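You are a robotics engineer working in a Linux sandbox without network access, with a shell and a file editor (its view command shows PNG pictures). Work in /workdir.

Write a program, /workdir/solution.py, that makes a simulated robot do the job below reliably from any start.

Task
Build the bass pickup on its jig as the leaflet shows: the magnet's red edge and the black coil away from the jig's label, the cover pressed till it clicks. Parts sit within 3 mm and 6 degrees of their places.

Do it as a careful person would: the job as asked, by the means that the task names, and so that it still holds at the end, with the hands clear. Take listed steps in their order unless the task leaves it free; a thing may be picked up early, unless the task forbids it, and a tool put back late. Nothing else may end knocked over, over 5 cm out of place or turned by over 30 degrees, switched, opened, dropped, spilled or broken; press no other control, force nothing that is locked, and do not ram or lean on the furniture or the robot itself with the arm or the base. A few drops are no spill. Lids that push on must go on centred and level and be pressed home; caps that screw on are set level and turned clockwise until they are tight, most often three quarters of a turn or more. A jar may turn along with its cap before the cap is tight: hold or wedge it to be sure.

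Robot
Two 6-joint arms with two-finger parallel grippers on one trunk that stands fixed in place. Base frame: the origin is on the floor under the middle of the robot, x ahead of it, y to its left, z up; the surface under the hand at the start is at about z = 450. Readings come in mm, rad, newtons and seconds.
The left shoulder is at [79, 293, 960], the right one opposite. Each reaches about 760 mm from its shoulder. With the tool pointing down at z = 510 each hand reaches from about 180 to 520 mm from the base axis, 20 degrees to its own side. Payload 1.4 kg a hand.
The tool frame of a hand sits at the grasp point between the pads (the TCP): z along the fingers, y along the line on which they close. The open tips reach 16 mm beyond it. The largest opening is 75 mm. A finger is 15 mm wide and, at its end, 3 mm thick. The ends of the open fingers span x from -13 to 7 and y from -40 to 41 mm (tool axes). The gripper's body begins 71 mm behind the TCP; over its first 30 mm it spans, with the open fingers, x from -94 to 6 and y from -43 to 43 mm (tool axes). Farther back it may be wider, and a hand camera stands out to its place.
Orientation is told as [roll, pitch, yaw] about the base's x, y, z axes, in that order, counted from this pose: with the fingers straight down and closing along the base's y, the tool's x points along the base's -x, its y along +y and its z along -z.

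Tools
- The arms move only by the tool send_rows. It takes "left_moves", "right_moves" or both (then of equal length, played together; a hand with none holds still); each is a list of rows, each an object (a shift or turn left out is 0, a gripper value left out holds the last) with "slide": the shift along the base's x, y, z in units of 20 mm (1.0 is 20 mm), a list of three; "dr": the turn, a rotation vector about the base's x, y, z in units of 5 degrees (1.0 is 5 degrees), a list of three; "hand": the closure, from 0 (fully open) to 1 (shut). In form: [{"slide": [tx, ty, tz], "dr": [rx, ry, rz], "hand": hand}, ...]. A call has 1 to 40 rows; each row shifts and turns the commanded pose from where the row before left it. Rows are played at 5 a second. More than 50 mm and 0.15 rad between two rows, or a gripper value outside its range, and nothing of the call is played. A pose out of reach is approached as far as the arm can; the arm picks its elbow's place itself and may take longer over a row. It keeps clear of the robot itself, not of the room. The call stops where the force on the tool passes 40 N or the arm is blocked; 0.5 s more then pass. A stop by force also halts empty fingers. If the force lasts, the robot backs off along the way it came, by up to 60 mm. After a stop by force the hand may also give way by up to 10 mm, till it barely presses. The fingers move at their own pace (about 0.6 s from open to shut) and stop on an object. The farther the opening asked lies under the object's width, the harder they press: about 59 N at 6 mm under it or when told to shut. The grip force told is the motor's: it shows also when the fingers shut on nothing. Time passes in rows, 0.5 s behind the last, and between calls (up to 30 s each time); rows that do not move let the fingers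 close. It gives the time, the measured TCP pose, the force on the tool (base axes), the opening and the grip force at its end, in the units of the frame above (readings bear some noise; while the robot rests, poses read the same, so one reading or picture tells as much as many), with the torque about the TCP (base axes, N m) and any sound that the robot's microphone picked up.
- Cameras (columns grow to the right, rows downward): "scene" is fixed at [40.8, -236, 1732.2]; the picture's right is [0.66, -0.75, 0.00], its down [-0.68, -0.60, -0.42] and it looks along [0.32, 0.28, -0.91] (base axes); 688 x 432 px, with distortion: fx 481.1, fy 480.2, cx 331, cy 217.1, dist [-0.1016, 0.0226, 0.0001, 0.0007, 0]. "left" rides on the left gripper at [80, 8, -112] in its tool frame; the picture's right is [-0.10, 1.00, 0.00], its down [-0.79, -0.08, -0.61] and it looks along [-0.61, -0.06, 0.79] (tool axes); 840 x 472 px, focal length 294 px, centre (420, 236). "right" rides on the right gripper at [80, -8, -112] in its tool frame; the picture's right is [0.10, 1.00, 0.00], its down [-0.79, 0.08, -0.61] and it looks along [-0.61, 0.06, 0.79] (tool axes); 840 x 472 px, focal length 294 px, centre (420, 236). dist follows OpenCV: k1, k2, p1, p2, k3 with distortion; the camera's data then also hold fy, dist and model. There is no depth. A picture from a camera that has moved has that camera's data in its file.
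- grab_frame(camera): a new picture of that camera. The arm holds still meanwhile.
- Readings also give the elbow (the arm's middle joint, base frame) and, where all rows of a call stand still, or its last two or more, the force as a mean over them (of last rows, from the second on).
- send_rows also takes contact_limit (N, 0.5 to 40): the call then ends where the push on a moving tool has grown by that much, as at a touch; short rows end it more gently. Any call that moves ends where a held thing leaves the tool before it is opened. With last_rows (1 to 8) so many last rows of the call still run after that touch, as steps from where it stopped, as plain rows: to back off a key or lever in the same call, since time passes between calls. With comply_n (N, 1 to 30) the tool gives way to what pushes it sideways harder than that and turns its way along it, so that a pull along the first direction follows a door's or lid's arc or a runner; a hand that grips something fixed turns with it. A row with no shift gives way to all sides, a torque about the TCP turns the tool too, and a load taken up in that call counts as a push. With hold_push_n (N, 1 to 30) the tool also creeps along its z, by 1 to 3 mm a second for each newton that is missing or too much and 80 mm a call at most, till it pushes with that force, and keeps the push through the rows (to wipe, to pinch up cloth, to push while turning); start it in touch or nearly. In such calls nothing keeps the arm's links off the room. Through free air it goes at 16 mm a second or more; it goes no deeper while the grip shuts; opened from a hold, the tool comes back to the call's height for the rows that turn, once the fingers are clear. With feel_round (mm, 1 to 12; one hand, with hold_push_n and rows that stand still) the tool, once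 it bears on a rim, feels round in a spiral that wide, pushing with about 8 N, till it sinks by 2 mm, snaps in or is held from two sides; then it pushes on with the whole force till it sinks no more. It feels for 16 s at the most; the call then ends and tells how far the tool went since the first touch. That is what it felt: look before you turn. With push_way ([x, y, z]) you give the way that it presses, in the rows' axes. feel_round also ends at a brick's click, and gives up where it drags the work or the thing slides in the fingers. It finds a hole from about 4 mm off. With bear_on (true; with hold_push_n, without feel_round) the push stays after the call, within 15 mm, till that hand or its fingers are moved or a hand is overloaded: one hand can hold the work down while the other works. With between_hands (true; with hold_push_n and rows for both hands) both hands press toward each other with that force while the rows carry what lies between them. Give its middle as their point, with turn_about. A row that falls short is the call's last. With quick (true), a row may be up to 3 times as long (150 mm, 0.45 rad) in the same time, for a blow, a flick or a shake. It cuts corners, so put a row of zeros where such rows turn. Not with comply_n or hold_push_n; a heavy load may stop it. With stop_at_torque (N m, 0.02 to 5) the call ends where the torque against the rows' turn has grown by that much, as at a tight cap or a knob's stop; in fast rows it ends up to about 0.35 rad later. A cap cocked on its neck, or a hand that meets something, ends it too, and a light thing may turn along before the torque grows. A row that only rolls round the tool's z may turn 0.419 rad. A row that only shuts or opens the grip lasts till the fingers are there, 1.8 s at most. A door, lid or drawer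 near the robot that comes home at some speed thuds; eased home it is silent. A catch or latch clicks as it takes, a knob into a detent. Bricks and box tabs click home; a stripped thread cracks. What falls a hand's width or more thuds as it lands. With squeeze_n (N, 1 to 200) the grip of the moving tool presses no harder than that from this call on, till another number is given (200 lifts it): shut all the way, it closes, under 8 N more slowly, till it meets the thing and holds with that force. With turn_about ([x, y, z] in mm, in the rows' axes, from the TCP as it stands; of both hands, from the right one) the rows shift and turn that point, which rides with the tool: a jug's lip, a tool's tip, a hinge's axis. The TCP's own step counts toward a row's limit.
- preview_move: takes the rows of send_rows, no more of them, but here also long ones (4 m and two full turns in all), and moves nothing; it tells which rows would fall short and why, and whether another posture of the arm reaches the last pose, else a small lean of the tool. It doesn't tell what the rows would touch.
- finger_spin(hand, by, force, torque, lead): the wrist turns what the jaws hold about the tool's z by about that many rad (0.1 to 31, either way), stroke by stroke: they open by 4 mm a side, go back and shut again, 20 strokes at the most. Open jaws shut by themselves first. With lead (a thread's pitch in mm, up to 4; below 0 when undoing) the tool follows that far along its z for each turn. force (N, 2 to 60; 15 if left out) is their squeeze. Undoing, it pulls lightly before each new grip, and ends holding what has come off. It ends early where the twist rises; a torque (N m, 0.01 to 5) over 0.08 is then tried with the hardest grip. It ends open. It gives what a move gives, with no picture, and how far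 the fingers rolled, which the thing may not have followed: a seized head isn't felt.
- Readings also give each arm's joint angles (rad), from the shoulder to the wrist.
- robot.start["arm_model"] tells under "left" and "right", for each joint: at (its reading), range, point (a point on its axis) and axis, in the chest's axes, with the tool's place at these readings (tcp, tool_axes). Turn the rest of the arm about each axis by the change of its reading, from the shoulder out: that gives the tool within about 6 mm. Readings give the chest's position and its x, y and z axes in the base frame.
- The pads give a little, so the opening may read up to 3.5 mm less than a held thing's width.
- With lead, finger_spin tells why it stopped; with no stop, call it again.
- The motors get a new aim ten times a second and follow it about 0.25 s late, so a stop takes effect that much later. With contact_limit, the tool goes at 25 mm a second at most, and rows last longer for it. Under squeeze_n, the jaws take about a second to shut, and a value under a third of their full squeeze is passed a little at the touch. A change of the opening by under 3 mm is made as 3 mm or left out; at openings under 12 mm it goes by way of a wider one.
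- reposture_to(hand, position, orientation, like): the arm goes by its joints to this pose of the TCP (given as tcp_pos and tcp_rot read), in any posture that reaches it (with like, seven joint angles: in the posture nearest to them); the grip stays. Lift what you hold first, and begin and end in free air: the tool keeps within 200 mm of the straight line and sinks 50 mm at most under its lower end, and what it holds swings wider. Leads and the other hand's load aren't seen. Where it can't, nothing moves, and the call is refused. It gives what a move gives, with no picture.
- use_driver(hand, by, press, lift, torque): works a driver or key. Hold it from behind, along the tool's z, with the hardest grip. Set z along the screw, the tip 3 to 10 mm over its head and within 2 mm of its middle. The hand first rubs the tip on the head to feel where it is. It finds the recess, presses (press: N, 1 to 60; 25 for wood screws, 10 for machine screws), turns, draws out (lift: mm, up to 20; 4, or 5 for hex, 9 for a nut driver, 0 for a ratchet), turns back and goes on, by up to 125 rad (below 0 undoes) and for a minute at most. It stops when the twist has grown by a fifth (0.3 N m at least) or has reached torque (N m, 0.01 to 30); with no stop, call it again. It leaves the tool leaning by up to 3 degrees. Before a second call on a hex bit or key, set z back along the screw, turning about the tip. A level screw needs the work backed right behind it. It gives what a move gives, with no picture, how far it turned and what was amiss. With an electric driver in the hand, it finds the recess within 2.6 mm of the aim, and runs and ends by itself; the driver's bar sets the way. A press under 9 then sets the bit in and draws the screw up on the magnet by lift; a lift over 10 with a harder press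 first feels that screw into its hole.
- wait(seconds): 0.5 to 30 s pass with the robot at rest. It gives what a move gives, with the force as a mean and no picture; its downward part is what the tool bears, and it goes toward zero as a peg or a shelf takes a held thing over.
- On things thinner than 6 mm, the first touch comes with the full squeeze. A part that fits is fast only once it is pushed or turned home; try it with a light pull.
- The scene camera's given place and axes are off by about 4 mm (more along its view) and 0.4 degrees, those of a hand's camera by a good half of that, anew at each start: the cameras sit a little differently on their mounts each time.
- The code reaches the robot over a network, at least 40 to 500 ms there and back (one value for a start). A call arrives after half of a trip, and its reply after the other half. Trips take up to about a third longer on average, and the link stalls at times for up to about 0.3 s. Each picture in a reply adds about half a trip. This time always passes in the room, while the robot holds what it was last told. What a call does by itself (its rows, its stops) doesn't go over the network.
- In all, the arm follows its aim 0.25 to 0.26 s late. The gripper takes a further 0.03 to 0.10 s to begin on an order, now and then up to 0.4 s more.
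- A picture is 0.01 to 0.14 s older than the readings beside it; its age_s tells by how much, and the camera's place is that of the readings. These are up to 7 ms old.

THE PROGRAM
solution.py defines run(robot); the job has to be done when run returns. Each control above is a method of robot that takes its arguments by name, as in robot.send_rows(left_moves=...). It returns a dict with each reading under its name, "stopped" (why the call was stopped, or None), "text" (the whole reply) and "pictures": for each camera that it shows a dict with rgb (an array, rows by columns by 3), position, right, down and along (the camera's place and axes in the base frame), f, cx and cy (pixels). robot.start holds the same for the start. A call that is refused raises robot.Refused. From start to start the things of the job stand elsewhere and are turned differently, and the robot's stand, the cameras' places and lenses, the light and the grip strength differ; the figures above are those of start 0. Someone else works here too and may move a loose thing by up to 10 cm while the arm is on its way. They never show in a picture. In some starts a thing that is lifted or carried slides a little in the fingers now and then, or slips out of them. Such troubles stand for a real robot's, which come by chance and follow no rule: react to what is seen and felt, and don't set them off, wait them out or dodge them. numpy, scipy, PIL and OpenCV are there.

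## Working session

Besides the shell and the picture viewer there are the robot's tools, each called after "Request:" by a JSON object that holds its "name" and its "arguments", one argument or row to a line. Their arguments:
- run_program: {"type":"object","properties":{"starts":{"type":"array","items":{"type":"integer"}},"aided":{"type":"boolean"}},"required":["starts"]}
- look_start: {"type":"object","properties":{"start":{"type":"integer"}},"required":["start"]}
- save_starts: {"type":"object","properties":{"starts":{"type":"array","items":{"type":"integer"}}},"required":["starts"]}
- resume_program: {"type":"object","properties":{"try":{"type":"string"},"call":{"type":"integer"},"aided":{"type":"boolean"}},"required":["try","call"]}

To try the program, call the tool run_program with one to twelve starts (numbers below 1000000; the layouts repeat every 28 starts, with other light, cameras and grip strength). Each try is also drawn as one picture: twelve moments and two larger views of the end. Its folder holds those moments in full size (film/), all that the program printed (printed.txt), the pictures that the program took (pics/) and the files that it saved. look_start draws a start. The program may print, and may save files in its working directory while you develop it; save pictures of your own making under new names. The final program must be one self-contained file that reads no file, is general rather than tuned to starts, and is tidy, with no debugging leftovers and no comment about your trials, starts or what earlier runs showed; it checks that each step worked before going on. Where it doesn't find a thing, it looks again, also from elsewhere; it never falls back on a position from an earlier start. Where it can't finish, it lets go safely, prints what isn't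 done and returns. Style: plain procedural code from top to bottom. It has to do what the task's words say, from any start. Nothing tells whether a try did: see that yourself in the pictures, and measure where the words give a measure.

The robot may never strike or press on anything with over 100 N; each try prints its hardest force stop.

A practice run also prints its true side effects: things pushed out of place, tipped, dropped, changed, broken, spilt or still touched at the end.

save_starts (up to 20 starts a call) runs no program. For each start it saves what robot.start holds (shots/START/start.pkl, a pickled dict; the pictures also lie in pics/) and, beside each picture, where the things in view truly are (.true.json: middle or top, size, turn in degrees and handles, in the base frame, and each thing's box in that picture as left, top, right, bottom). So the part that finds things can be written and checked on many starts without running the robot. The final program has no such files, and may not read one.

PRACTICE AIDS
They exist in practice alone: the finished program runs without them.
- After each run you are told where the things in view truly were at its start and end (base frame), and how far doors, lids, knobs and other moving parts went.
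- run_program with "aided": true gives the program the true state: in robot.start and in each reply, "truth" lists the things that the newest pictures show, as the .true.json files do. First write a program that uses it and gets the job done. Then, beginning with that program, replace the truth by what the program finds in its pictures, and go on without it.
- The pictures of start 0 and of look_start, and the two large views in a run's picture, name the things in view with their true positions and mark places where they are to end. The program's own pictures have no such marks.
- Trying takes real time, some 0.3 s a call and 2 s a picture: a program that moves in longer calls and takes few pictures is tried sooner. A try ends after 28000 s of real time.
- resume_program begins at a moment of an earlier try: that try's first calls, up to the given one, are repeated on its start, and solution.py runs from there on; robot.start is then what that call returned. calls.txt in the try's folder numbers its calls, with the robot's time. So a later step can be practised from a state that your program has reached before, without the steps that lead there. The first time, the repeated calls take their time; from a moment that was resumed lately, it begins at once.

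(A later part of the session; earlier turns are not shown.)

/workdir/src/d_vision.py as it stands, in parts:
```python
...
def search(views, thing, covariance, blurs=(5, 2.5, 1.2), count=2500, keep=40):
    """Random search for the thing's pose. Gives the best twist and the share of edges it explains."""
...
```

Request:
{"name": "run_program", "arguments": {
  "starts": [0,2,3,4,6,7,9,10,13,17,18,21]
}}

```text
start 0: the program ran to its end; ended at 1198 s after 607 calls; force stops 0; side effects: pu pole4 is still touched; picture: runs/021_start0/film.png
truly, at the start (base frame, mm): base plate middle [266.0, 125.0, 755.0], turned 70.0 degrees; bar magnet middle [562.0, -219.0, 744.0], turned 142.0 degrees; black coil middle [372.0, -180.0, 746.0], turned 70.0 degrees; cream coil middle [327.0, -34.0, 746.0], turned -12.0 degrees; pole piece middle [282.0, -116.0, 752.0], turned -86.0 degrees; pole piece middle [457.0, -139.0, 752.0], turned 16.0 degrees; pole piece middle [350.0, 69.0, 752.0], turned -130.0 degrees; pole piece middle [545.0, 206.0, 752.0], turned -77.0 degrees; pole piece middle [538.0, -133.0, 752.0], turned -82.0 degrees; pole piece middle [568.0, 157.0, 752.0], turned 148.0 degrees; pole piece middle [369.0, 14.0, 752.0], turned 178.0 degrees; pole piece middle [476.0, 3.0, 752.0], turned -59.0 degrees; mounting ring middle [557.0, -12.0, 745.0], turned 68.0 degrees; pickup cover middle [265.0, -212.0, 751.0], turned -48.0 degrees; pointer knob middle [362.0, 327.0, 749.0], turned -70.0 degrees; pointer knob middle [428.0, 327.0, 749.0], turned -125.0 degrees
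truly, at the end (base frame, mm): base plate middle [423.0, -36.0, 765.0], turned 90.0 degrees; black coil middle [411.0, -36.0, 772.0], turned 90.0 degrees; cream coil middle [435.0, -35.0, 772.0], turned 90.0 degrees; pole piece middle [411.0, -26.0, 771.0], turned 106.0 degrees; pole piece middle [457.0, -139.0, 752.0], turned 16.0 degrees; pole piece middle [411.0, -8.0, 771.0], turned -109.0 degrees; pole piece middle [413.0, -9.0, 803.0], turned -105.0 degrees; pole piece middle [411.0, -45.0, 771.0], turned 145.0 degrees; pole piece middle [568.0, 157.0, 752.0], turned 148.0 degrees; pole piece middle [411.0, -64.0, 771.0], turned 120.0 degrees; pole piece middle [476.0, 3.0, 752.0], turned -59.0 degrees; mounting ring middle [557.0, -12.0, 745.0], turned 68.0 degrees; pickup cover middle [265.0, -212.0, 751.0], turned -48.0 degrees; leaflet middle [752.0, -42.0, 873.0], turned -95.0 degrees; pointer knob middle [428.0, 327.0, 749.0], turned -125.0 degrees; pointer knob middle [362.0, 327.0, 749.0], turned -70.0 degrees
real 1680 seated 7 surveys 2 misses 9   if build_in(step):
       ~~~~~~~~^^^^^^
  File "solution.py", line 1618, in build_in
    raise RuntimeError("not placed")
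RuntimeError: not placed

start 2: the program did not end by itself; ended at 135 s after 61 calls; force stops 0; side effects: none; picture: runs/021_start2/film.png
truly, at the start (base frame, mm): base plate middle [325.0, 243.0, 749.0], turned 46.0 degrees; bar magnet middle [414.0, -133.0, 744.0], turned -96.0 degrees; black coil middle [574.0, -46.0, 746.0], turned 130.0 degrees; cream coil middle [505.0, -129.0, 746.0], turned 14.0 degrees; pole piece middle [385.0, 67.0, 752.0], turned -13.0 degrees; pole piece middle [528.0, 62.0, 752.0], turned 52.0 degrees; pole piece middle [591.0, 330.0, 752.0], turned -177.0 degrees; pole piece middle [326.0, 74.0, 752.0], turned 162.0 degrees; pole piece middle [524.0, 155.0, 752.0], turned -77.0 degrees; pole piece middle [562.0, 343.0, 752.0], turned -117.0 degrees; pole piece middle [404.0, 3.0, 752.0], turned -32.0 degrees; pole piece middle [499.0, -35.0, 752.0], turned 104.0 degrees; mounting ring middle [616.0, 116.0, 745.0], turned 77.0 degrees; pickup cover middle [327.0, -43.0, 751.0], turned 121.0 degrees; pointer knob middle [412.0, 426.0, 749.0], turned -70.0 degrees; pointer knob middle [478.0, 427.0, 749.0], turned -125.0 degrees
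truly, at the end (base frame, mm): base plate middle [325.0, 243.0, 749.0], turned 46.0 degrees; bar magnet middle [414.0, -133.0, 744.0], turned -96.0 degrees; black coil middle [574.0, -46.0, 746.0], turned 130.0 degrees; cream coil middle [505.0, -129.0, 746.0], turned 14.0 degrees; pole piece middle [385.0, 67.0, 752.0], turned -13.0 degrees; pole piece middle [528.0, 62.0, 752.0], turned 52.0 degrees; pole piece middle [591.0, 330.0, 752.0], turned -177.0 degrees; pole piece middle [326.0, 74.0, 752.0], turned 162.0 degrees; pole piece middle [524.0, 155.0, 752.0], turned -77.0 degrees; pole piece middle [562.0, 343.0, 752.0], turned -117.0 degrees; pole piece middle [404.0, 3.0, 752.0], turned -32.0 degrees; pole piece middle [499.0, -35.0, 752.0], turned 104.0 degrees; mounting ring middle [616.0, 116.0, 745.0], turned 77.0 degrees; pickup cover middle [327.0, -43.0, 751.0], turned 121.0 degrees; pilot lens middle [323.0, 500.0, 750.0], turned -90.0 degrees; fuse cap middle [383.0, 500.0, 753.0], turned -90.0 degrees

start 3: the program did not end by itself; ended at 143 s after 61 calls; force stops 0; side effects: none; picture: runs/021_start3/film.png
truly, at the start (base frame, mm): base plate middle [564.0, 159.0, 749.0], turned 176.0 degrees; bar magnet middle [535.0, -39.0, 744.0], turned -16.0 degrees; black coil middle [283.0, -98.0, 746.0], turned 79.0 degrees; cream coil middle [509.0, -130.0, 746.0], turned 43.0 degrees; pole piece middle [467.0, 159.0, 752.0], turned -42.0 degrees; pole piece middle [339.0, 77.0, 752.0], turned 28.0 degrees; pole piece middle [606.0, -44.0, 752.0], turned 71.0 degrees; pole piece middle [280.0, 78.0, 752.0], turned 150.0 degrees; pole piece middle [368.0, -66.0, 752.0], turned 86.0 degrees; pole piece middle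 [446.0, 305.0, 752.0], turned 47.0 degrees; pole piece middle [235.0, 137.0, 752.0], turned 73.0 degrees; pole piece middle [345.0, 132.0, 752.0], turned 170.0 degrees; mounting ring middle [536.0, 64.0, 745.0], turned -95.0 degrees; pickup cover middle [305.0, 1.0, 751.0], turned 0.0 degrees; pointer knob middle [362.0, 427.0, 749.0], turned -70.0 degrees; pointer knob middle [428.0, 427.0, 749.0], turned -125.0 degrees
truly, at the end (base frame, mm): base plate middle [564.0, 159.0, 749.0], turned 176.0 degrees; bar magnet middle [535.0, -39.0, 744.0], turned -16.0 degrees; black coil middle [283.0, -98.0, 746.0], turned 79.0 degrees; cream coil middle [509.0, -130.0, 746.0], turned 43.0 degrees; pole piece middle [467.0, 159.0, 752.0], turned -42.0 degrees; pole piece middle [339.0, 77.0, 752.0], turned 28.0 degrees; pole piece middle [606.0, -44.0, 752.0], turned 71.0 degrees; pole piece middle [280.0, 78.0, 752.0], turned 150.0 degrees; pole piece middle [368.0, -66.0, 752.0], turned 86.0 degrees; pole piece middle [446.0, 305.0, 752.0], turned 47.0 degrees; pole piece middle [235.0, 137.0, 752.0], turned 73.0 degrees; pole piece middle [345.0, 132.0, 752.0], turned 170.0 degrees; mounting ring middle [536.0, 64.0, 745.0], turned -95.0 degrees; pickup cover middle [305.0, 1.0, 751.0], turned 0.0 degrees; pilot lens middle [273.0, 500.0, 750.0], turned -90.0 degrees; fuse cap middle [333.0, 500.0, 753.0], turned -90.0 degrees

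start 4: the program ran to its end; ended at 1350 s after 714 calls; force stops 0; side effects: pu ring is still touched; picture: runs/021_start4/film.png
truly, at the start (base frame, mm): base plate middle [295.0, 233.0, 754.0], turned 34.0 degrees; bar magnet middle [384.0, -147.0, 744.0], turned 159.0 degrees; black coil middle [568.0, -103.0, 746.0], turned -102.0 degrees; cream coil middle [473.0, -94.0, 746.0], turned -123.0 degrees; pole piece middle [410.0, 346.0, 752.0], turned 93.0 degrees; pole piece middle [345.0, 18.0, 752.0], turned -78.0 degrees; pole piece middle [598.0, 295.0, 752.0], turned 35.0 degrees; pole piece middle [467.0, 298.0, 752.0], turned 145.0 degrees; pole piece middle [297.0, 37.0, 752.0], turned 16.0 degrees; pole piece middle [361.0, -32.0, 752.0], turned 125.0 degrees; pole piece middle [350.0, 151.0, 752.0], turned -12.0 degrees; pole piece middle [459.0, 344.0, 752.0], turned -25.0 degrees; mounting ring middle [537.0, 90.0, 745.0], turned 127.0 degrees; pickup cover middle [246.0, -57.0, 751.0], turned -78.0 degrees; pointer knob middle [362.0, 427.0, 749.0], turned -70.0 degrees; pointer knob middle [428.0, 427.0, 749.0], turned -125.0 degrees
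truly, at the end (base frame, mm): base plate middle [423.0, 65.0, 765.0], turned -90.0 degrees; black coil middle [434.0, 66.0, 772.0], turned -90.0 degrees; cream coil middle [411.0, 66.0, 772.0], turned -90.0 degrees; pole piece middle [435.0, 37.0, 771.0], turned -134.0 degrees; pole piece middle [411.0, 75.0, 771.0], turned -72.0 degrees; pole piece middle [411.0, 94.0, 771.0], turned -142.0 degrees; pole piece middle [435.0, 75.0, 771.0], turned 112.0 degrees; pole piece middle [411.0, 37.0, 771.0], turned -149.0 degrees; pole piece middle [435.0, 94.0, 771.0], turned -42.0 degrees; pole piece middle [411.0, 56.0, 771.0], turned 155.0 degrees; pole piece middle [435.0, 56.0, 771.0], turned -54.0 degrees; mounting ring middle [422.0, 65.0, 795.0], turned 90.0 degrees; pickup cover middle [423.0, 65.0, 770.0], turned -90.0 degrees; leaflet middle [745.0, 101.0, 873.0], turned -85.0 degrees
real 1962 seated 13 surveys 1 misses 8   if build_in(step):
       ~~~~~~~~^^^^^^
  File "solution.py", line 1618, in build_in
    raise RuntimeError("not placed")
RuntimeError: not placed

start 6: the program did not end by itself; ended at 144 s after 61 calls; force stops 0; side effects: none; picture: runs/021_start6/film.png
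truly, at the start (base frame, mm): base plate middle [280.0, 78.0, 757.0], turned -63.0 degrees; bar magnet middle [282.0, -234.0, 744.0], turned -177.0 degrees; black coil middle [508.0, -232.0, 746.0], turned -149.0 degrees; cream coil middle [546.0, -95.0, 746.0], turned -175.0 degrees; pole piece middle [368.0, -132.0, 752.0], turned -139.0 degrees; pole piece middle [626.0, 119.0, 752.0], turned -89.0 degrees; pole piece middle [273.0, -18.0, 752.0], turned 115.0 degrees; pole piece middle [406.0, 258.0, 752.0], turned 6.0 degrees; pole piece middle [422.0, -170.0, 752.0], turned -127.0 degrees; pole piece middle [594.0, 200.0, 752.0], turned -49.0 degrees; pole piece middle [409.0, -126.0, 752.0], turned 17.0 degrees; pole piece middle [563.0, -139.0, 752.0], turned 11.0 degrees; mounting ring middle [570.0, 3.0, 745.0], turned 147.0 degrees; pickup cover middle [266.0, -105.0, 751.0], turned -95.0 degrees; pointer knob middle [362.0, 327.0, 749.0], turned -70.0 degrees; pointer knob middle [428.0, 327.0, 749.0], turned -125.0 degrees
truly, at the end (base frame, mm): base plate middle [280.0, 78.0, 757.0], turned -63.0 degrees; bar magnet middle [282.0, -234.0, 744.0], turned -177.0 degrees; black coil middle [508.0, -232.0, 746.0], turned -149.0 degrees; cream coil middle [546.0, -95.0, 746.0], turned -175.0 degrees; pole piece middle [368.0, -132.0, 752.0], turned -139.0 degrees; pole piece middle [626.0, 119.0, 752.0], turned -89.0 degrees; pole piece middle [273.0, -18.0, 752.0], turned 115.0 degrees; pole piece middle [406.0, 258.0, 752.0], turned 6.0 degrees; pole piece middle [422.0, -170.0, 752.0], turned -127.0 degrees; pole piece middle [594.0, 200.0, 752.0], turned -49.0 degrees; pole piece middle [409.0, -126.0, 752.0], turned 17.0 degrees; pole piece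 middle [563.0, -139.0, 752.0], turned 11.0 degrees; mounting ring middle [570.0, 3.0, 745.0], turned 147.0 degrees; pickup cover middle [266.0, -105.0, 751.0], turned -95.0 degrees; pilot lens middle [273.0, 400.0, 750.0], turned -90.0 degrees; fuse cap middle [333.0, 400.0, 753.0], turned -90.0 degrees

start 7: the program ran to its end; ended at 1042 s after 535 calls; force stops 0; side effects: pu pole8 is still touched; picture: runs/021_start7/film.png
truly, at the start (base frame, mm): base plate middle [367.0, -36.0, 755.0], turned -41.0 degrees; bar magnet middle [312.0, -5.0, 744.0], turned 127.0 degrees; black coil middle [545.0, -158.0, 746.0], turned -120.0 degrees; cream coil middle [630.0, -163.0, 746.0], turned -102.0 degrees; pole piece middle [450.0, 108.0, 752.0], turned 167.0 degrees; pole piece middle [278.0, 107.0, 752.0], turned -8.0 degrees; pole piece middle [528.0, -23.0, 752.0], turned -62.0 degrees; pole piece middle [404.0, 104.0, 752.0], turned -98.0 degrees; pole piece middle [475.0, -146.0, 752.0], turned 163.0 degrees; pole piece middle [353.0, 195.0, 752.0], turned -93.0 degrees; pole piece middle [617.0, -89.0, 752.0], turned 83.0 degrees; pole piece middle [541.0, 108.0, 752.0], turned 59.0 degrees; mounting ring middle [590.0, 15.0, 745.0], turned -90.0 degrees; pickup cover middle [356.0, -154.0, 751.0], turned 10.0 degrees; pointer knob middle [412.0, 376.0, 749.0], turned -70.0 degrees; pointer knob middle [478.0, 377.0, 749.0], turned -125.0 degrees
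truly, at the end (base frame, mm): base plate middle [473.0, 15.0, 765.0], turned 90.0 degrees; bar magnet middle [473.0, 15.0, 762.0], turned -90.0 degrees; black coil middle [485.0, 14.0, 772.0], turned -90.0 degrees; cream coil middle [460.0, 15.0, 772.0], turned -90.0 degrees; pole piece middle [485.0, -14.0, 771.0], turned -79.0 degrees; pole piece middle [278.0, 107.0, 752.0], turned -8.0 degrees; pole piece middle [528.0, -23.0, 752.0], turned -62.0 degrees; pole piece middle [404.0, 104.0, 752.0], turned -98.0 degrees; pole piece middle [475.0, -146.0, 752.0], turned 163.0 degrees; pole piece middle [353.0, 195.0, 752.0], turned -93.0 degrees; pole piece middle [485.0, 4.0, 771.0], turned 138.0 degrees; pole piece middle [489.0, 3.0, 805.0], turned 48.0 degrees; mounting ring middle [590.0, 15.0, 745.0], turned -90.0 degrees; pickup cover middle [356.0, -154.0, 751.0], turned 10.0 degrees; leaflet middle [794.0, 64.0, 873.0], turned -87.0 degrees; pointer knob middle [478.0, 377.0, 749.0], turned -125.0 degrees
real 1409 seated 5 surveys 3 misses 6   if build_in(step):
       ~~~~~~~~^^^^^^
  File "solution.py", line 1618, in build_in
    raise RuntimeError("not placed")
RuntimeError: not placed

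start 9: the program did not end by itself; ended at 128 s after 61 calls; force stops 0; side effects: none; picture: runs/021_start9/film.png
truly, at the start (base frame, mm): base plate middle [352.0, 79.0, 757.0], turned -45.0 degrees; bar magnet middle [371.0, -53.0, 744.0], turned -108.0 degrees; black coil middle [563.0, -220.0, 746.0], turned -123.0 degrees; cream coil middle [464.0, -272.0, 746.0], turned 28.0 degrees; pole piece middle [548.0, -104.0, 752.0], turned 141.0 degrees; pole piece middle [293.0, -67.0, 752.0], turned 143.0 degrees; pole piece middle [381.0, 194.0, 752.0], turned -63.0 degrees; pole piece middle [453.0, 258.0, 752.0], turned -4.0 degrees; pole piece middle [390.0, -185.0, 752.0], turned -163.0 degrees; pole piece middle [482.0, -137.0, 752.0], turned 177.0 degrees; pole piece middle [632.0, -78.0, 752.0], turned -111.0 degrees; pole piece middle [442.0, -156.0, 752.0], turned 43.0 degrees; mounting ring middle [597.0, 23.0, 745.0], turned 122.0 degrees; pickup cover middle [309.0, -225.0, 751.0], turned 100.0 degrees; pointer knob middle [412.0, 326.0, 749.0], turned -70.0 degrees; pointer knob middle [478.0, 327.0, 749.0], turned -125.0 degrees
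truly, at the end (base frame, mm): base plate middle [352.0, 79.0, 757.0], turned -45.0 degrees; bar magnet middle [371.0, -53.0, 744.0], turned -108.0 degrees; black coil middle [563.0, -220.0, 746.0], turned -123.0 degrees; cream coil middle [464.0, -272.0, 746.0], turned 28.0 degrees; pole piece middle [548.0, -104.0, 752.0], turned 141.0 degrees; pole piece middle [293.0, -67.0, 752.0], turned 143.0 degrees; pole piece middle [381.0, 194.0, 752.0], turned -63.0 degrees; pole piece middle [453.0, 258.0, 752.0], turned -4.0 degrees; pole piece middle [390.0, -185.0, 752.0], turned -163.0 degrees; pole piece middle [482.0, -137.0, 752.0], turned 177.0 degrees; pole piece middle [632.0, -78.0, 752.0], turned -111.0 degrees; pole piece middle [442.0, -156.0, 752.0], turned 43.0 degrees; mounting ring middle [597.0, 23.0, 745.0], turned 122.0 degrees; pickup cover middle [309.0, -225.0, 751.0], turned 100.0 degrees; pilot lens middle [323.0, 400.0, 750.0], turned -90.0 degrees; fuse cap middle [383.0, 400.0, 753.0], turned -90.0 degrees

start 10: the program did not end by itself; ended at 128 s after 61 calls; force stops 0; side effects: none; picture: runs/021_start10/film.png
truly, at the start (base frame, mm): base plate middle [331.0, 112.0, 756.0], turned 32.0 degrees; bar magnet middle [386.0, 53.0, 744.0], turned 53.0 degrees; black coil middle [533.0, -156.0, 746.0], turned 49.0 degrees; cream coil middle [369.0, -52.0, 746.0], turned 175.0 degrees; pole piece middle [351.0, 257.0, 752.0], turned -36.0 degrees; pole piece middle [637.0, 200.0, 752.0], turned 51.0 degrees; pole piece middle [420.0, 321.0, 752.0], turned -23.0 degrees; pole piece middle [672.0, 200.0, 752.0], turned 71.0 degrees; pole piece middle [319.0, 289.0, 752.0], turned -55.0 degrees; pole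 piece middle [261.0, 19.0, 752.0], turned -60.0 degrees; pole piece middle [604.0, -65.0, 752.0], turned 174.0 degrees; pole piece middle [572.0, -43.0, 752.0], turned -114.0 degrees; mounting ring middle [617.0, 79.0, 745.0], turned 57.0 degrees; pickup cover middle [349.0, -137.0, 751.0], turned -155.0 degrees; pointer knob middle [412.0, 426.0, 749.0], turned -70.0 degrees; pointer knob middle [478.0, 427.0, 749.0], turned -125.0 degrees
truly, at the end (base frame, mm): base plate middle [331.0, 112.0, 756.0], turned 32.0 degrees; bar magnet middle [386.0, 53.0, 744.0], turned 53.0 degrees; black coil middle [533.0, -156.0, 746.0], turned 49.0 degrees; cream coil middle [369.0, -52.0, 746.0], turned 175.0 degrees; pole piece middle [351.0, 257.0, 752.0], turned -36.0 degrees; pole piece middle [637.0, 200.0, 752.0], turned 51.0 degrees; pole piece middle [420.0, 321.0, 752.0], turned -23.0 degrees; pole piece middle [672.0, 200.0, 752.0], turned 71.0 degrees; pole piece middle [319.0, 289.0, 752.0], turned -55.0 degrees; pole piece middle [604.0, -65.0, 752.0], turned 174.0 degrees; pole piece middle [572.0, -43.0, 752.0], turned -114.0 degrees; mounting ring middle [617.0, 79.0, 745.0], turned 57.0 degrees; pickup cover middle [349.0, -137.0, 751.0], turned -155.0 degrees; pilot lens middle [323.0, 500.0, 750.0], turned -90.0 degrees; fuse cap middle [383.0, 500.0, 753.0], turned -90.0 degrees; pointer knob middle [412.0, 426.0, 749.0], turned -70.0 degrees

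start 13: the program did not end by itself; ended at 158 s after 61 calls; force stops 0; side effects: none; picture: runs/021_start13/film.png
truly, at the start (base frame, mm): base plate middle [371.0, -51.0, 749.0], turned -47.0 degrees; bar magnet middle [313.0, -175.0, 744.0], turned 71.0 degrees; black coil middle [507.0, -185.0, 746.0], turned 171.0 degrees; cream coil middle [389.0, -219.0, 746.0], turned -44.0 degrees; pole piece middle [294.0, 57.0, 752.0], turned 98.0 degrees; pole piece middle [344.0, 145.0, 752.0], turned 104.0 degrees; pole piece middle [592.0, -79.0, 752.0], turned -22.0 degrees; pole piece middle [343.0, 225.0, 752.0], turned -30.0 degrees; pole piece middle [673.0, 57.0, 752.0], turned -37.0 degrees; pole piece middle [392.0, 53.0, 752.0], turned 129.0 degrees; pole piece middle [344.0, 188.0, 752.0], turned 60.0 degrees; pole piece middle [511.0, -131.0, 752.0], turned -122.0 degrees; mounting ring middle [568.0, 14.0, 745.0], turned -88.0 degrees; pickup cover middle [627.0, -157.0, 751.0], turned -166.0 degrees; pointer knob middle [412.0, 326.0, 749.0], turned -70.0 degrees; pointer knob middle [478.0, 327.0, 749.0], turned -125.0 degrees
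truly, at the end (base frame, mm): base plate middle [371.0, -51.0, 749.0], turned -47.0 degrees; bar magnet middle [313.0, -175.0, 744.0], turned 71.0 degrees; black coil middle [507.0, -185.0, 746.0], turned 171.0 degrees; cream coil middle [389.0, -219.0, 746.0], turned -44.0 degrees; pole piece middle [344.0, 145.0, 752.0], turned 104.0 degrees; pole piece middle [592.0, -79.0, 752.0], turned -22.0 degrees; pole piece middle [343.0, 225.0, 752.0], turned -30.0 degrees; pole piece middle [673.0, 57.0, 752.0], turned -37.0 degrees; pole piece middle [392.0, 53.0, 752.0], turned 129.0 degrees; pole piece middle [344.0, 188.0, 752.0], turned 60.0 degrees; pole piece middle [511.0, -131.0, 752.0], turned -122.0 degrees; mounting ring middle [568.0, 14.0, 745.0], turned -88.0 degrees; pickup cover middle [627.0, -157.0, 751.0], turned -166.0 degrees; pilot lens middle [323.0, 400.0, 750.0], turned -90.0 degrees; fuse cap middle [383.0, 400.0, 753.0], turned -90.0 degrees; valve shield middle [448.0, 400.0, 769.0], turned -90.0 degrees

start 17: the program did not end by itself; ended at 155 s after 61 calls; force stops 0; side effects: none; picture: runs/021_start17/film.png
truly, at the start (base frame, mm): base plate middle [302.0, 245.0, 749.0], turned 61.0 degrees; bar magnet middle [485.0, -172.0, 744.0], turned 84.0 degrees; black coil middle [267.0, -189.0, 746.0], turned 150.0 degrees; cream coil middle [373.0, -153.0, 746.0], turned -8.0 degrees; pole piece middle [345.0, 110.0, 752.0], turned 19.0 degrees; pole piece middle [250.0, 80.0, 752.0], turned 77.0 degrees; pole piece middle [512.0, -78.0, 752.0], turned -38.0 degrees; pole piece middle [602.0, 185.0, 752.0], turned 154.0 degrees; pole piece middle [252.0, -22.0, 752.0], turned 177.0 degrees; pole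 piece middle [542.0, -51.0, 752.0], turned 111.0 degrees; pole piece middle [388.0, 312.0, 752.0], turned -103.0 degrees; pole piece middle [459.0, 259.0, 752.0], turned 12.0 degrees; mounting ring middle [547.0, 19.0, 745.0], turned 8.0 degrees; pickup cover middle [327.0, -2.0, 751.0], turned -62.0 degrees; pointer knob middle [362.0, 377.0, 749.0], turned -70.0 degrees; pointer knob middle [428.0, 377.0, 749.0], turned -125.0 degrees
truly, at the end (base frame, mm): base plate middle [302.0, 245.0, 749.0], turned 61.0 degrees; bar magnet middle [485.0, -172.0, 744.0], turned 84.0 degrees; black coil middle [267.0, -189.0, 746.0], turned 150.0 degrees; cream coil middle [373.0, -153.0, 746.0], turned -8.0 degrees; pole piece middle [345.0, 110.0, 752.0], turned 19.0 degrees; pole piece middle [512.0, -78.0, 752.0], turned -38.0 degrees; pole piece middle [602.0, 185.0, 752.0], turned 154.0 degrees; pole piece middle [252.0, -22.0, 752.0], turned 177.0 degrees; pole piece middle [542.0, -51.0, 752.0], turned 111.0 degrees; pole piece middle [388.0, 312.0, 752.0], turned -103.0 degrees; pole piece middle [459.0, 259.0, 752.0], turned 12.0 degrees; mounting ring middle [547.0, 19.0, 745.0], turned 8.0 degrees; pickup cover middle [327.0, -2.0, 751.0], turned -62.0 degrees; pilot lens middle [273.0, 450.0, 750.0], turned -90.0 degrees; fuse cap middle [333.0, 450.0, 753.0], turned -90.0 degrees; valve shield middle [398.0, 450.0, 769.0], turned -90.0 degrees

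start 18: the program did not end by itself; ended at 130 s after 61 calls; force stops 0; side effects: none; picture: runs/021_start18/film.png
truly, at the start (base frame, mm): base plate middle [339.0, 155.0, 749.0], turned 91.0 degrees; bar magnet middle [429.0, -294.0, 744.0], turned -145.0 degrees; black coil middle [552.0, -245.0, 746.0], turned 159.0 degrees; cream coil middle [349.0, -108.0, 746.0], turned 66.0 degrees; pole piece middle [609.0, -49.0, 752.0], turned -177.0 degrees; pole piece middle [280.0, -116.0, 752.0], turned 1.0 degrees; pole piece middle [582.0, -167.0, 752.0], turned 11.0 degrees; pole piece middle [567.0, 48.0, 752.0], turned -81.0 degrees; pole piece middle [630.0, -131.0, 752.0], turned -21.0 degrees; pole piece middle [426.0, -212.0, 752.0], turned -169.0 degrees; pole piece middle [458.0, -233.0, 752.0], turned 128.0 degrees; pole piece middle [442.0, -175.0, 752.0], turned -23.0 degrees; mounting ring middle [542.0, -77.0, 745.0], turned -91.0 degrees; pickup cover middle [285.0, -250.0, 751.0], turned -47.0 degrees; pointer knob middle [362.0, 277.0, 749.0], turned -70.0 degrees; pointer knob middle [428.0, 277.0, 749.0], turned -125.0 degrees
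truly, at the end (base frame, mm): base plate middle [339.0, 155.0, 749.0], turned 91.0 degrees; bar magnet middle [429.0, -294.0, 744.0], turned -145.0 degrees; black coil middle [552.0, -245.0, 746.0], turned 159.0 degrees; cream coil middle [349.0, -108.0, 746.0], turned 66.0 degrees; pole piece middle [609.0, -49.0, 752.0], turned -177.0 degrees; pole piece middle [280.0, -116.0, 752.0], turned 1.0 degrees; pole piece middle [582.0, -167.0, 752.0], turned 11.0 degrees; pole piece middle [567.0, 48.0, 752.0], turned -81.0 degrees; pole piece middle [630.0, -131.0, 752.0], turned -21.0 degrees; pole piece middle [426.0, -212.0, 752.0], turned -169.0 degrees; pole piece middle [458.0, -233.0, 752.0], turned 128.0 degrees; pole piece middle [442.0, -175.0, 752.0], turned -23.0 degrees; mounting ring middle [542.0, -77.0, 745.0], turned -91.0 degrees; pickup cover middle [285.0, -250.0, 751.0], turned -47.0 degrees; pilot lens middle [273.0, 350.0, 750.0], turned -90.0 degrees; fuse cap middle [333.0, 350.0, 753.0], turned -90.0 degrees

start 21: the program did not end by itself; ended at 131 s after 61 calls; force stops 0; side effects: none; picture: runs/021_start21/film.png
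truly, at the start (base frame, mm): base plate middle [277.0, 21.0, 749.0], turned -90.0 degrees; bar magnet middle [441.0, -160.0, 744.0], turned -109.0 degrees; black coil middle [585.0, -187.0, 746.0], turned 157.0 degrees; cream coil middle [499.0, -197.0, 746.0], turned -88.0 degrees; pole piece middle [641.0, -91.0, 752.0], turned 154.0 degrees; pole piece middle [357.0, 72.0, 749.0], turned 4.0 degrees; pole piece middle [467.0, 220.0, 752.0], turned 38.0 degrees; pole piece middle [598.0, 37.0, 752.0], turned 46.0 degrees; pole piece middle [517.0, 206.0, 752.0], turned 172.0 degrees; pole piece middle [341.0, -63.0, 752.0], turned 180.0 degrees; pole piece middle [394.0, 275.0, 752.0], turned -156.0 degrees; pole piece middle [388.0, 53.0, 752.0], turned -139.0 degrees; mounting ring middle [563.0, -58.0, 745.0], turned -89.0 degrees; pickup cover middle [346.0, -152.0, 751.0], turned -168.0 degrees; pointer knob middle [412.0, 326.0, 749.0], turned -70.0 degrees; pointer knob middle [478.0, 327.0, 749.0], turned -125.0 degrees
truly, at the end (base frame, mm): base plate middle [277.0, 21.0, 749.0], turned -90.0 degrees; bar magnet middle [441.0, -160.0, 744.0], turned -109.0 degrees; black coil middle [585.0, -187.0, 746.0], turned 157.0 degrees; cream coil middle [499.0, -197.0, 746.0], turned -88.0 degrees; pole piece middle [641.0, -91.0, 752.0], turned 154.0 degrees; pole piece middle [357.0, 72.0, 749.0], turned 4.0 degrees; pole piece middle [467.0, 220.0, 752.0], turned 38.0 degrees; pole piece middle [598.0, 37.0, 752.0], turned 46.0 degrees; pole piece middle [517.0, 206.0, 752.0], turned 172.0 degrees; pole piece middle [341.0, -63.0, 752.0], turned 180.0 degrees; pole piece middle [394.0, 275.0, 752.0], turned -156.0 degrees; pole piece middle [388.0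, 53.0, 752.0], turned -139.0 degrees; mounting ring middle [563.0, -58.0, 745.0], turned -89.0 degrees; pickup cover middle [346.0, -152.0, 751.0], turned -168.0 degrees; pilot lens middle [323.0, 400.0, 750.0], turned -90.0 degrees; fuse cap middle [383.0, 400.0, 753.0], turned -90.0 degrees
```

```bash
cd /workdir; cat runs/021_start2/printed.txt | tail -5; ls runs/021_start2; tail -3 runs/021_start2/calls.txt | cut -c1-200; free -m; cat /sys/fs/cgroup/memory.max /sys/fs/cgroup/memory.events /sys/fs/cgroup/memory.peak 2>/dev/null; nproc; df -h /workdir | tail -1; du -sh runs
```

```text
calls.txt
film
film.png
pics
printed.txt
solution.py
59 130.1 s grab_frame
60 134.5 s send_rows
61 134.7 s grab_frame
               total        used        free      shared  buff/cache   available
Mem:            3984         340        3563          13         303        3644
Swap:              0           0           0
2
/dev/vda        252G  3.4G   78G   5% /
1.9G	runs
```

```bash
cd /workdir && cat > dev/brief.py <<'E'
import sys,re
# compact view of out.txt
for run in sys.argv[1:]:
    print('=====',run);cur=''
    for l in open(f'/workdir/runs/{run}/out.txt'):
        l=l.rstrip()
        m=re.search(r'look#(\d+).*\| (\d+) miss (\S+) high (\S+) tilt (\S+)',l)
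        if m:
            if m[2]=='0': cur+=f' #{m[1]}['
            cur+=f'{m[3]}/{float(m[4]):.0f} ';continue
        if 'look#' in l:
            s=re.search(r'(score|held) (\S+)',l)
            if s and float(s[2])<.4: cur+=f" (#{re.search(r'look#(\d+)',l)[1]} {s[1]} {s[2]})"
            continue
        if cur: print('      ',cur);cur=''
        print(re.sub(r' +',' ',l)[:230])
E
python dev/brief.py 021_start4
```

```text
===== 021_start4
 0 !!CUT []
 1 !!CUT []
 137 SURVEY#27 True {'cover': 0.7, 'ring': 0.76, 'cream c': 0.64, 'black c': 0.68, 'magnet': 0.75, 'plate': 0.69, 'rest': 0.83, 'pole 1': 0.61, 'pole 2': 0.54, 'pole 3': 0.52, 'pole 4': 0.51, 'pole 5': 0.49, 'pole 6': 0.45, 'pole 
 137 PLAN plate left 0.79 (287,227) yaw33 lean-8 tip [-10. 0. 5.] skew 0.00 open 66
        #29[3.2/1 1.0/1  #31[1.2/-2 0.9/-1 
 173 pick True open 47.10 off [ 0.2 0. -0.9 0. -0.1 0. ]
 173 to ('jig', True, '(419,68) yaw-91 lean-5')
        #35[1.0/-4 2.8/1 2.8/1 2.7/1 1.7/1 1.7/1 1.5/1 1.1/2 
 219 dip False 7.10 [ 0.68 0.56 -3.53] [-3.0, 0.9, 6.6]
 219 enter False [ 1.3 3.5 13.1 1.2 -0.7 0.1] [-3.0, 0.9, 6.6]
        #44[0.5/-2 
 234 dip True 3.10 [-0.52 0.44 -4.01] [-2.3, 1.2, 0.3]
 237 enter True [ 0.5 0.6 1.3 0.3 -0.3 0.1] [0.3, -0.7, 1.1]
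 244 place True
 244 SEATED plate True [ 0.3 0.4 0.3 0.1 0.6 -0. ]
 244 PLAN magnet right 2.15 (369,-149) yaw-22 lean15 tip [4. 0. 3.] skew 0.00 open 31
        #48[1.1/1  #49[0.8/0 
 277 pick True open 12.20 off [ 0.5 0. 0.4 0. -0.1 0. ]
 277 to ('plate', True, '(419,53) yaw89 lean16')
        #52[2.6/-1 0.6/-0 
 301 dip True 5.04 [-1.29 -0.94 -5.06] [0.8, 1.5, 1.3]
 304 enter True [ 0.5 0.1 0.5 -0.3 0.1 0. ] [-2.9, -2.6, 1.4]
 310 place True
 310 SEATED magnet True [-0.1 0.1 -0. 0.1 -0.6 -0.1]
 310 PLAN cream coil right 1.96 (459,-110) yaw56 lean10 tip [-10. 0. 3.] skew 0.00 open 41
        #57[3.0/0  #58[2.7/2 1.6/-2 0.7/-2 0.3/-2 0.1/-2 
 347 pick True open 22.20 off [-0.9 0. -1.3 0. -0.1 0. ]
 347 to ('plate', True, '(407,47) yaw89 lean10')
        #65[1.3/-3 0.8/1 
 369 dip True 6.51 [-1.3 -2.41 -7.97] [-5.6, -4.9, 0.2]
 372 enter True [-0.6 0. 1.1 0.2 0.1 -0.1] [2.0, 2.6, 2.2]
 379 place True
 379 SEATED cream coil True [-0.5 -0.1 0.7 0.4 -0.4 -0.3]
 379 PLAN black coil right 4.48 (558,-125) yaw77 lean20 tip [-10. 0. 9.] skew 0.00 open 41
        #70[4.9/0 2.6/0  #72[3.0/-5 2.1/10 3.0/1 1.0/1 
 418 pick True open 21.90 off [-0.7 0. 0.8 0. 0.3 0. ]
 418 to ('plate', True, '(431,44) yaw89 lean20')
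        #78[2.4/2 0.8/0 
 447 dip True 5.88 [-1.66 0.22 -7.97] [-5.6, -4.6, 2.2]
 450 enter True [ 0.3 -0.2 5.6 0.4 -0.3 0.1] [-0.5, -1.3, 0.0]
 456 place True
 456 SEATED black coil True [ 0.1 -0.2 -0.2 -0.3 -0.4 0.1]
 456 PLAN pole 1 left 0.90 (411,344) yaw90 lean-5 tip [ 0. 0. 14.] skew 0.00 open 28
        #83[4.5/-2 2.0/-2  #85[2.2/-2 0.7/-2 0.6/-2 0.7/-1 
 498 pick True open 8.00 off [ 0.8 0. -0.9 0. -0.9 0. ]
 498 to ('black coil', True, '(429,29) yaw-136 lean-6')
        #91[0.4/-2 
 519 dip True 3.22 [-1.02 1.69 -4.99] [-2.7, 2.3, 0.6]
        (#92 held 0.00)
 522 enter True [-0.5 1.1 10.3 0.3 0.2 0.1] [-0.4, -0.7, 0.2]
 529 place True
 529 SEATED pole 1 True [ 0.2 0.4 1. -0.7 0.1 -0. ]
 529 PLAN pole 2 left 0.94 (461,341) yaw90 lean-5 tip [ 0. 0. 14.] skew 0.00 open 28
        #95[3.7/-2 1.1/-0  #97[2.3/-2 1.0/0 
 562 pick True open 8.00 off [ 0.5 0. 0.4 0. -0.7 0. ]
 562 to ('black coil', True, '(432,52) yaw59 lean-6')
        #101[1.6/-3 0.3/1 
 584 dip True 6.06 [-1.99 1.41 -7.97] [-2.8, 1.1, 2.0]
        (#103 held 0.00)
 587 enter True [ 0.3 -1. 9.9 -0.3 -0.4 -0.2] [-0.8, 0.3, 0.0]
 593 place True
 593 SEATED pole 2 True [ 0.1 -0.1 0.5 0.2 0.2 -0. ]
 593 PLAN pole 3 left 0.91 (467,294) yaw90 lean-5 tip [ 0. 0. 14.] skew 0.00 open 28
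        (#105 score 0.39) #106[2.6/-2  #107[2.2/-2 0.5/-0 
 618 pick True open 7.80 off [ 0.5 0. -0.4 0. -0.2 0. ]
 618 to ('black coil', True, '(433,71) yaw59 lean-5')
        #111[2.6/-1 1.6/-2 0.3/-1 
 642 dip True 4.41 [-0.31 0.43 -5.11] [-0.9, 0.0, 2.1]
        (#114 held 0.00)
 646 enter True [-0. -1.1 11.5 -0.4 -0.4 -0.1] [1.0, -1.2, 0.8]
 651 place True
 651 SEATED pole 3 True [-0. -0.3 1. 0.6 0.1 -0. ]
 651 PLAN pole 4 left 0.96 (357,-34) yaw45 lean-5 tip [ 0. 0. 14.] skew 0.00 open 28
        #117[1.5/-3  #118[1.5/-4 0.7/4 3.8/-1 1.7/-0 0.9/-0 
 685 pick True open 8.00 off [ 0.5 0. -0.1 0. 0.5 0. ]
 685 to ('black coil', True, '(431,86) yaw-121 lean-4')
        #125[2.6/-3 1.3/-1 2.5/-1 0.4/-1 
 715 dip True 4.31 [-0.71 0.77 -6.69] [-2.3, -0.5, 2.0]
        (#129 held 0.00)
 718 enter True [-0. 0.1 8.2 0.3 -0.1 0.1] [-1.4, 0.7, 0.3]
 724 place True
 724 SEATED pole 4 True [ 0.1 -0. 0. 0.1 0.1 -0. ]
 724 PLAN pole 5 left 0.86 (294,35) yaw30 lean-5 tip [ 0. 0. 14.] skew 0.00 open 28
        #132[2.4/-2  #133[1.5/-3 0.3/1 
 754 pick True open 8.00 off [ 0.1 0. 1. 0. -0.3 0. ]
 754 to ('cream coil', True, '(405,30) yaw-136 lean-5')
        #137[1.2/-4 2.1/0 0.7/0 0.6/1 
 785 dip True 6.07 [-1.43 1.78 -7.03] [-2.4, 1.3, 1.2]
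        (#141 held 0.00)
 788 enter True [ 0.1 0.5 9.2 0.2 -0.4 0.3] [1.6, -0.6, 0.2]
 794 place True
 794 SEATED pole 5 True [ 0.1 0.1 0.4 -0.1 0.2 0. ]
 794 PLAN pole 6 left 0.83 (347,146) yaw-105 lean-5 tip [ 0. 0. 14.] skew 0.00 open 28
        #144[0.7/-1  #145[2.4/-2 2.3/4 1.5/-1 1.9/-0 0.4/0 
 830 pick True open 8.00 off [-0.3 0. 0. 0. 0.2 0. ]
 830 to ('cream coil', True, '(408,52) yaw59 lean-5')
        (#151 held 0.00) #152[1.3/-1 0.9/-1 0.8/-1 0.3/-0 
 863 dip True 5.36 [-1.92 1.49 -6.47] [-2.2, 0.3, 2.1]
        (#156 held 0.00)
 866 enter True [ 0.1 -0.1 13. -0.4 0.2 -0.1] [1.2, -1.1, 1.1]
 872 place True
 872 SEATED pole 6 True [ 0.1 -0. 1.3 0.1 0.2 -0. ]
 872 PLAN pole 7 left 0.86 (342,16) yaw45 lean-5 tip [ 0. 0. 14.] skew 0.00 open 28
        #159[1.4/-1  #160[2.3/2 0.6/2 0.4/2 0.9/1 
 902 pick True open 8.00 off [ 0.3 0. 1. 0. -0.2 0. ]
 902 to ('cream coil', True, '(409,72) yaw59 lean-5')
        #166[5.2/3 2.3/-3 0.2/4 0.3/1 
 931 dip True 6.39 [-2.85 2.42 -9.83] [-0.9, -0.3, 1.8]
        (#170 held 0.00)
 934 enter True [ 0.7 0.1 10.8 -0.5 0.8 0.1] [0.8, -0.5, 0.7]
 940 place True
 940 SEATED pole 7 True [-0. -0. -0.4 0.1 0.1 0. ]
 940 PLAN pole 8 left 1.82 (596,282) yaw-120 lean-15 tip [ 0. 0. 14.] skew 0.00 open 28
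        #173[2.6/-4 2.1/4 2.7/2  #176[3.3/2 1.7/2 3.5/-2 1.0/4 0.9/-1 
 984 pick True open 8.00 off [-0.4 0. -1. 0. 0.7 0. ]
        (#181 held 0.00)
 984 to ('cream coil', True, '(410,92) yaw59 lean-14')
        (#182 held 0.00) #183[5.2/1 2.5/-2 0.6/-2 0.5/-2 
 1015 dip True 4.03 [-3.24 0.25 -5.96] [-1.5, 1.1, 1.6]
        (#187 held 0.00)
 1018 enter True [ 0.1 0.4 15.1 -0.3 1.2 0.2] [0.5, -0.2, 0.4]
 1024 place True
 1024 SEATED pole 8 True [ 0.2 0.2 0.5 -0.4 0.3 -0. ]
 1024 PLAN cover left 1.59 (238,-49) yaw-79 lean0 tip [10. 0. 7.] skew 0.00 open 74
        #190[4.3/-0 0.7/-1  #192[3.1/4 1.1/-1 
 1058 pick True open 55.50 off [-1.2 0. -1. 0. 0.5 0. ]
 1058 to ('plate', True, '(419,70) yaw-91 lean0')
        #196[7.4/-0 2.1/-1 0.3/-1 
 1085 dip False 4.61 [ 0.35 -0.78 -0.89] [-4.7, 3.9, 3.8]
 1085 enter False [-1.6 -1.3 22.2 -0.3 1.8 0.2] [-4.7, 3.9, 3.8]
        #200[5.8/1 1.0/0 
 1106 dip True 5.87 [ -3.04 2.52 -10.34] [-3.3, 2.1, 1.0]
 1110 enter True [2. 0. 5.2 0.1 0.7 0.3] [-0.7, 0.0, 1.1]
 1116 place True
 1116 SEATED cover False [ 0.1 0.1 2.2 0.2 0.1 -0.1]
        #205[2.6/2 1.3/2 
 1146 dip False 12.00 [-1.12 1.85 -7.16] [-3.0, 1.5, 7.7]
 1155 >> heard: snap
 1168 press False [-0.08 0.96 -0.74] (421,61) yaw-31 lean10 ([0.8, -0.2, 5.3], [420.9, 60.2, 784.4]) ([3.7, -3.5, 11.5], [421.0, 60.1, 784.2]) ([2.5, -2.5, 13.9], [420.9, 60.3, 784.0]) ([3.2, -3.2, 16.5], [421.0, 60.6, 784.0]) ([2
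 1170 push_home True
 1170 SEATED cover True [ 0.7 0.9 1.4 0.2 0.1 -0.2]
 1170 PLAN ring left 3.03 (500,74) yaw-55 lean10 tip [10. 33. 7.] skew 0.00 open 26
        #209[1.9/-1  #210[2.6/3 0.7/2 0.4/-1 
 1202 pick True open 7.00 off [-1.1 0. -0.8 0. 0.6 0. ]
 1202 to ('cover', True, '(387,74) yaw-91 lean11')
        #215[4.5/-1 1.4/-1 0.4/-1 
 1231 dip False 4.75 [ 0.14 -0.29 -1.41] [-3.5, 2.2, 5.0]
 1231 enter False [-1. -1.1 24.8 -0.1 1.4 -0.2] [-3.5, 2.2, 5.0]
        #219[4.1/0 1.5/0 0.2/-0 
 1254 dip False 5.36 [-0.85 0.46 -2.37] [-4.4, 2.8, 7.0]
 1254 enter False [-0.5 -0.3 24.5 0.4 1.3 0. ] [-4.4, 2.8, 7.0]
        #223[3.1/1 1.7/0 0.2/0 
 1278 dip False 5.94 [-1.67 -0.54 -2.79] [-1.5, 1.6, 5.8]
 1278 enter False [-1.6 0.1 24.6 0.3 1.1 -0.1] [-1.5, 1.6, 5.8]
        #227[2.8/0 0.6/0 
 1299 dip False 5.53 [-0.71 0.4 -2.36] [-2.3, 1.8, 6.2]
 1299 enter False [-0.3 -1.1 24.7 0. 0.9 -0. ] [-2.3, 1.8, 6.2]
        #230[3.2/-2 1.3/-2 1.2/-2 0.7/-2 0.6/-2 
 1326 dip False 3.85 [ 0.25 -0.17 -0.96] [-4.5, 2.4, 4.9]
 1326 enter False [-0.5 -0.6 24.4 0.1 1. -0. ] [-4.5, 2.4, 4.9]
        #236[2.5/0 0.5/-0 
 1347 dip False 5.46 [-1.47 -0.04 -2.71] [-3.0, 1.1, 6.2]
 1347 enter False [-1.3 0.5 24.3 0.5 0.8 -0.2] [-3.0, 1.1, 6.2]
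 1350 place False
Traceback (most recent call last):
 File "solution.py", line 1698, in run
 try: _run(robot)
 ~~~~^^^^^^^
 File "solution.py", line 1636, in run
 if build_in(step):
 ~~~~~~~~^^^^^^
 File "solution.py", line 1618, in build_in
 raise RuntimeError("not placed")
RuntimeError: not placed
```

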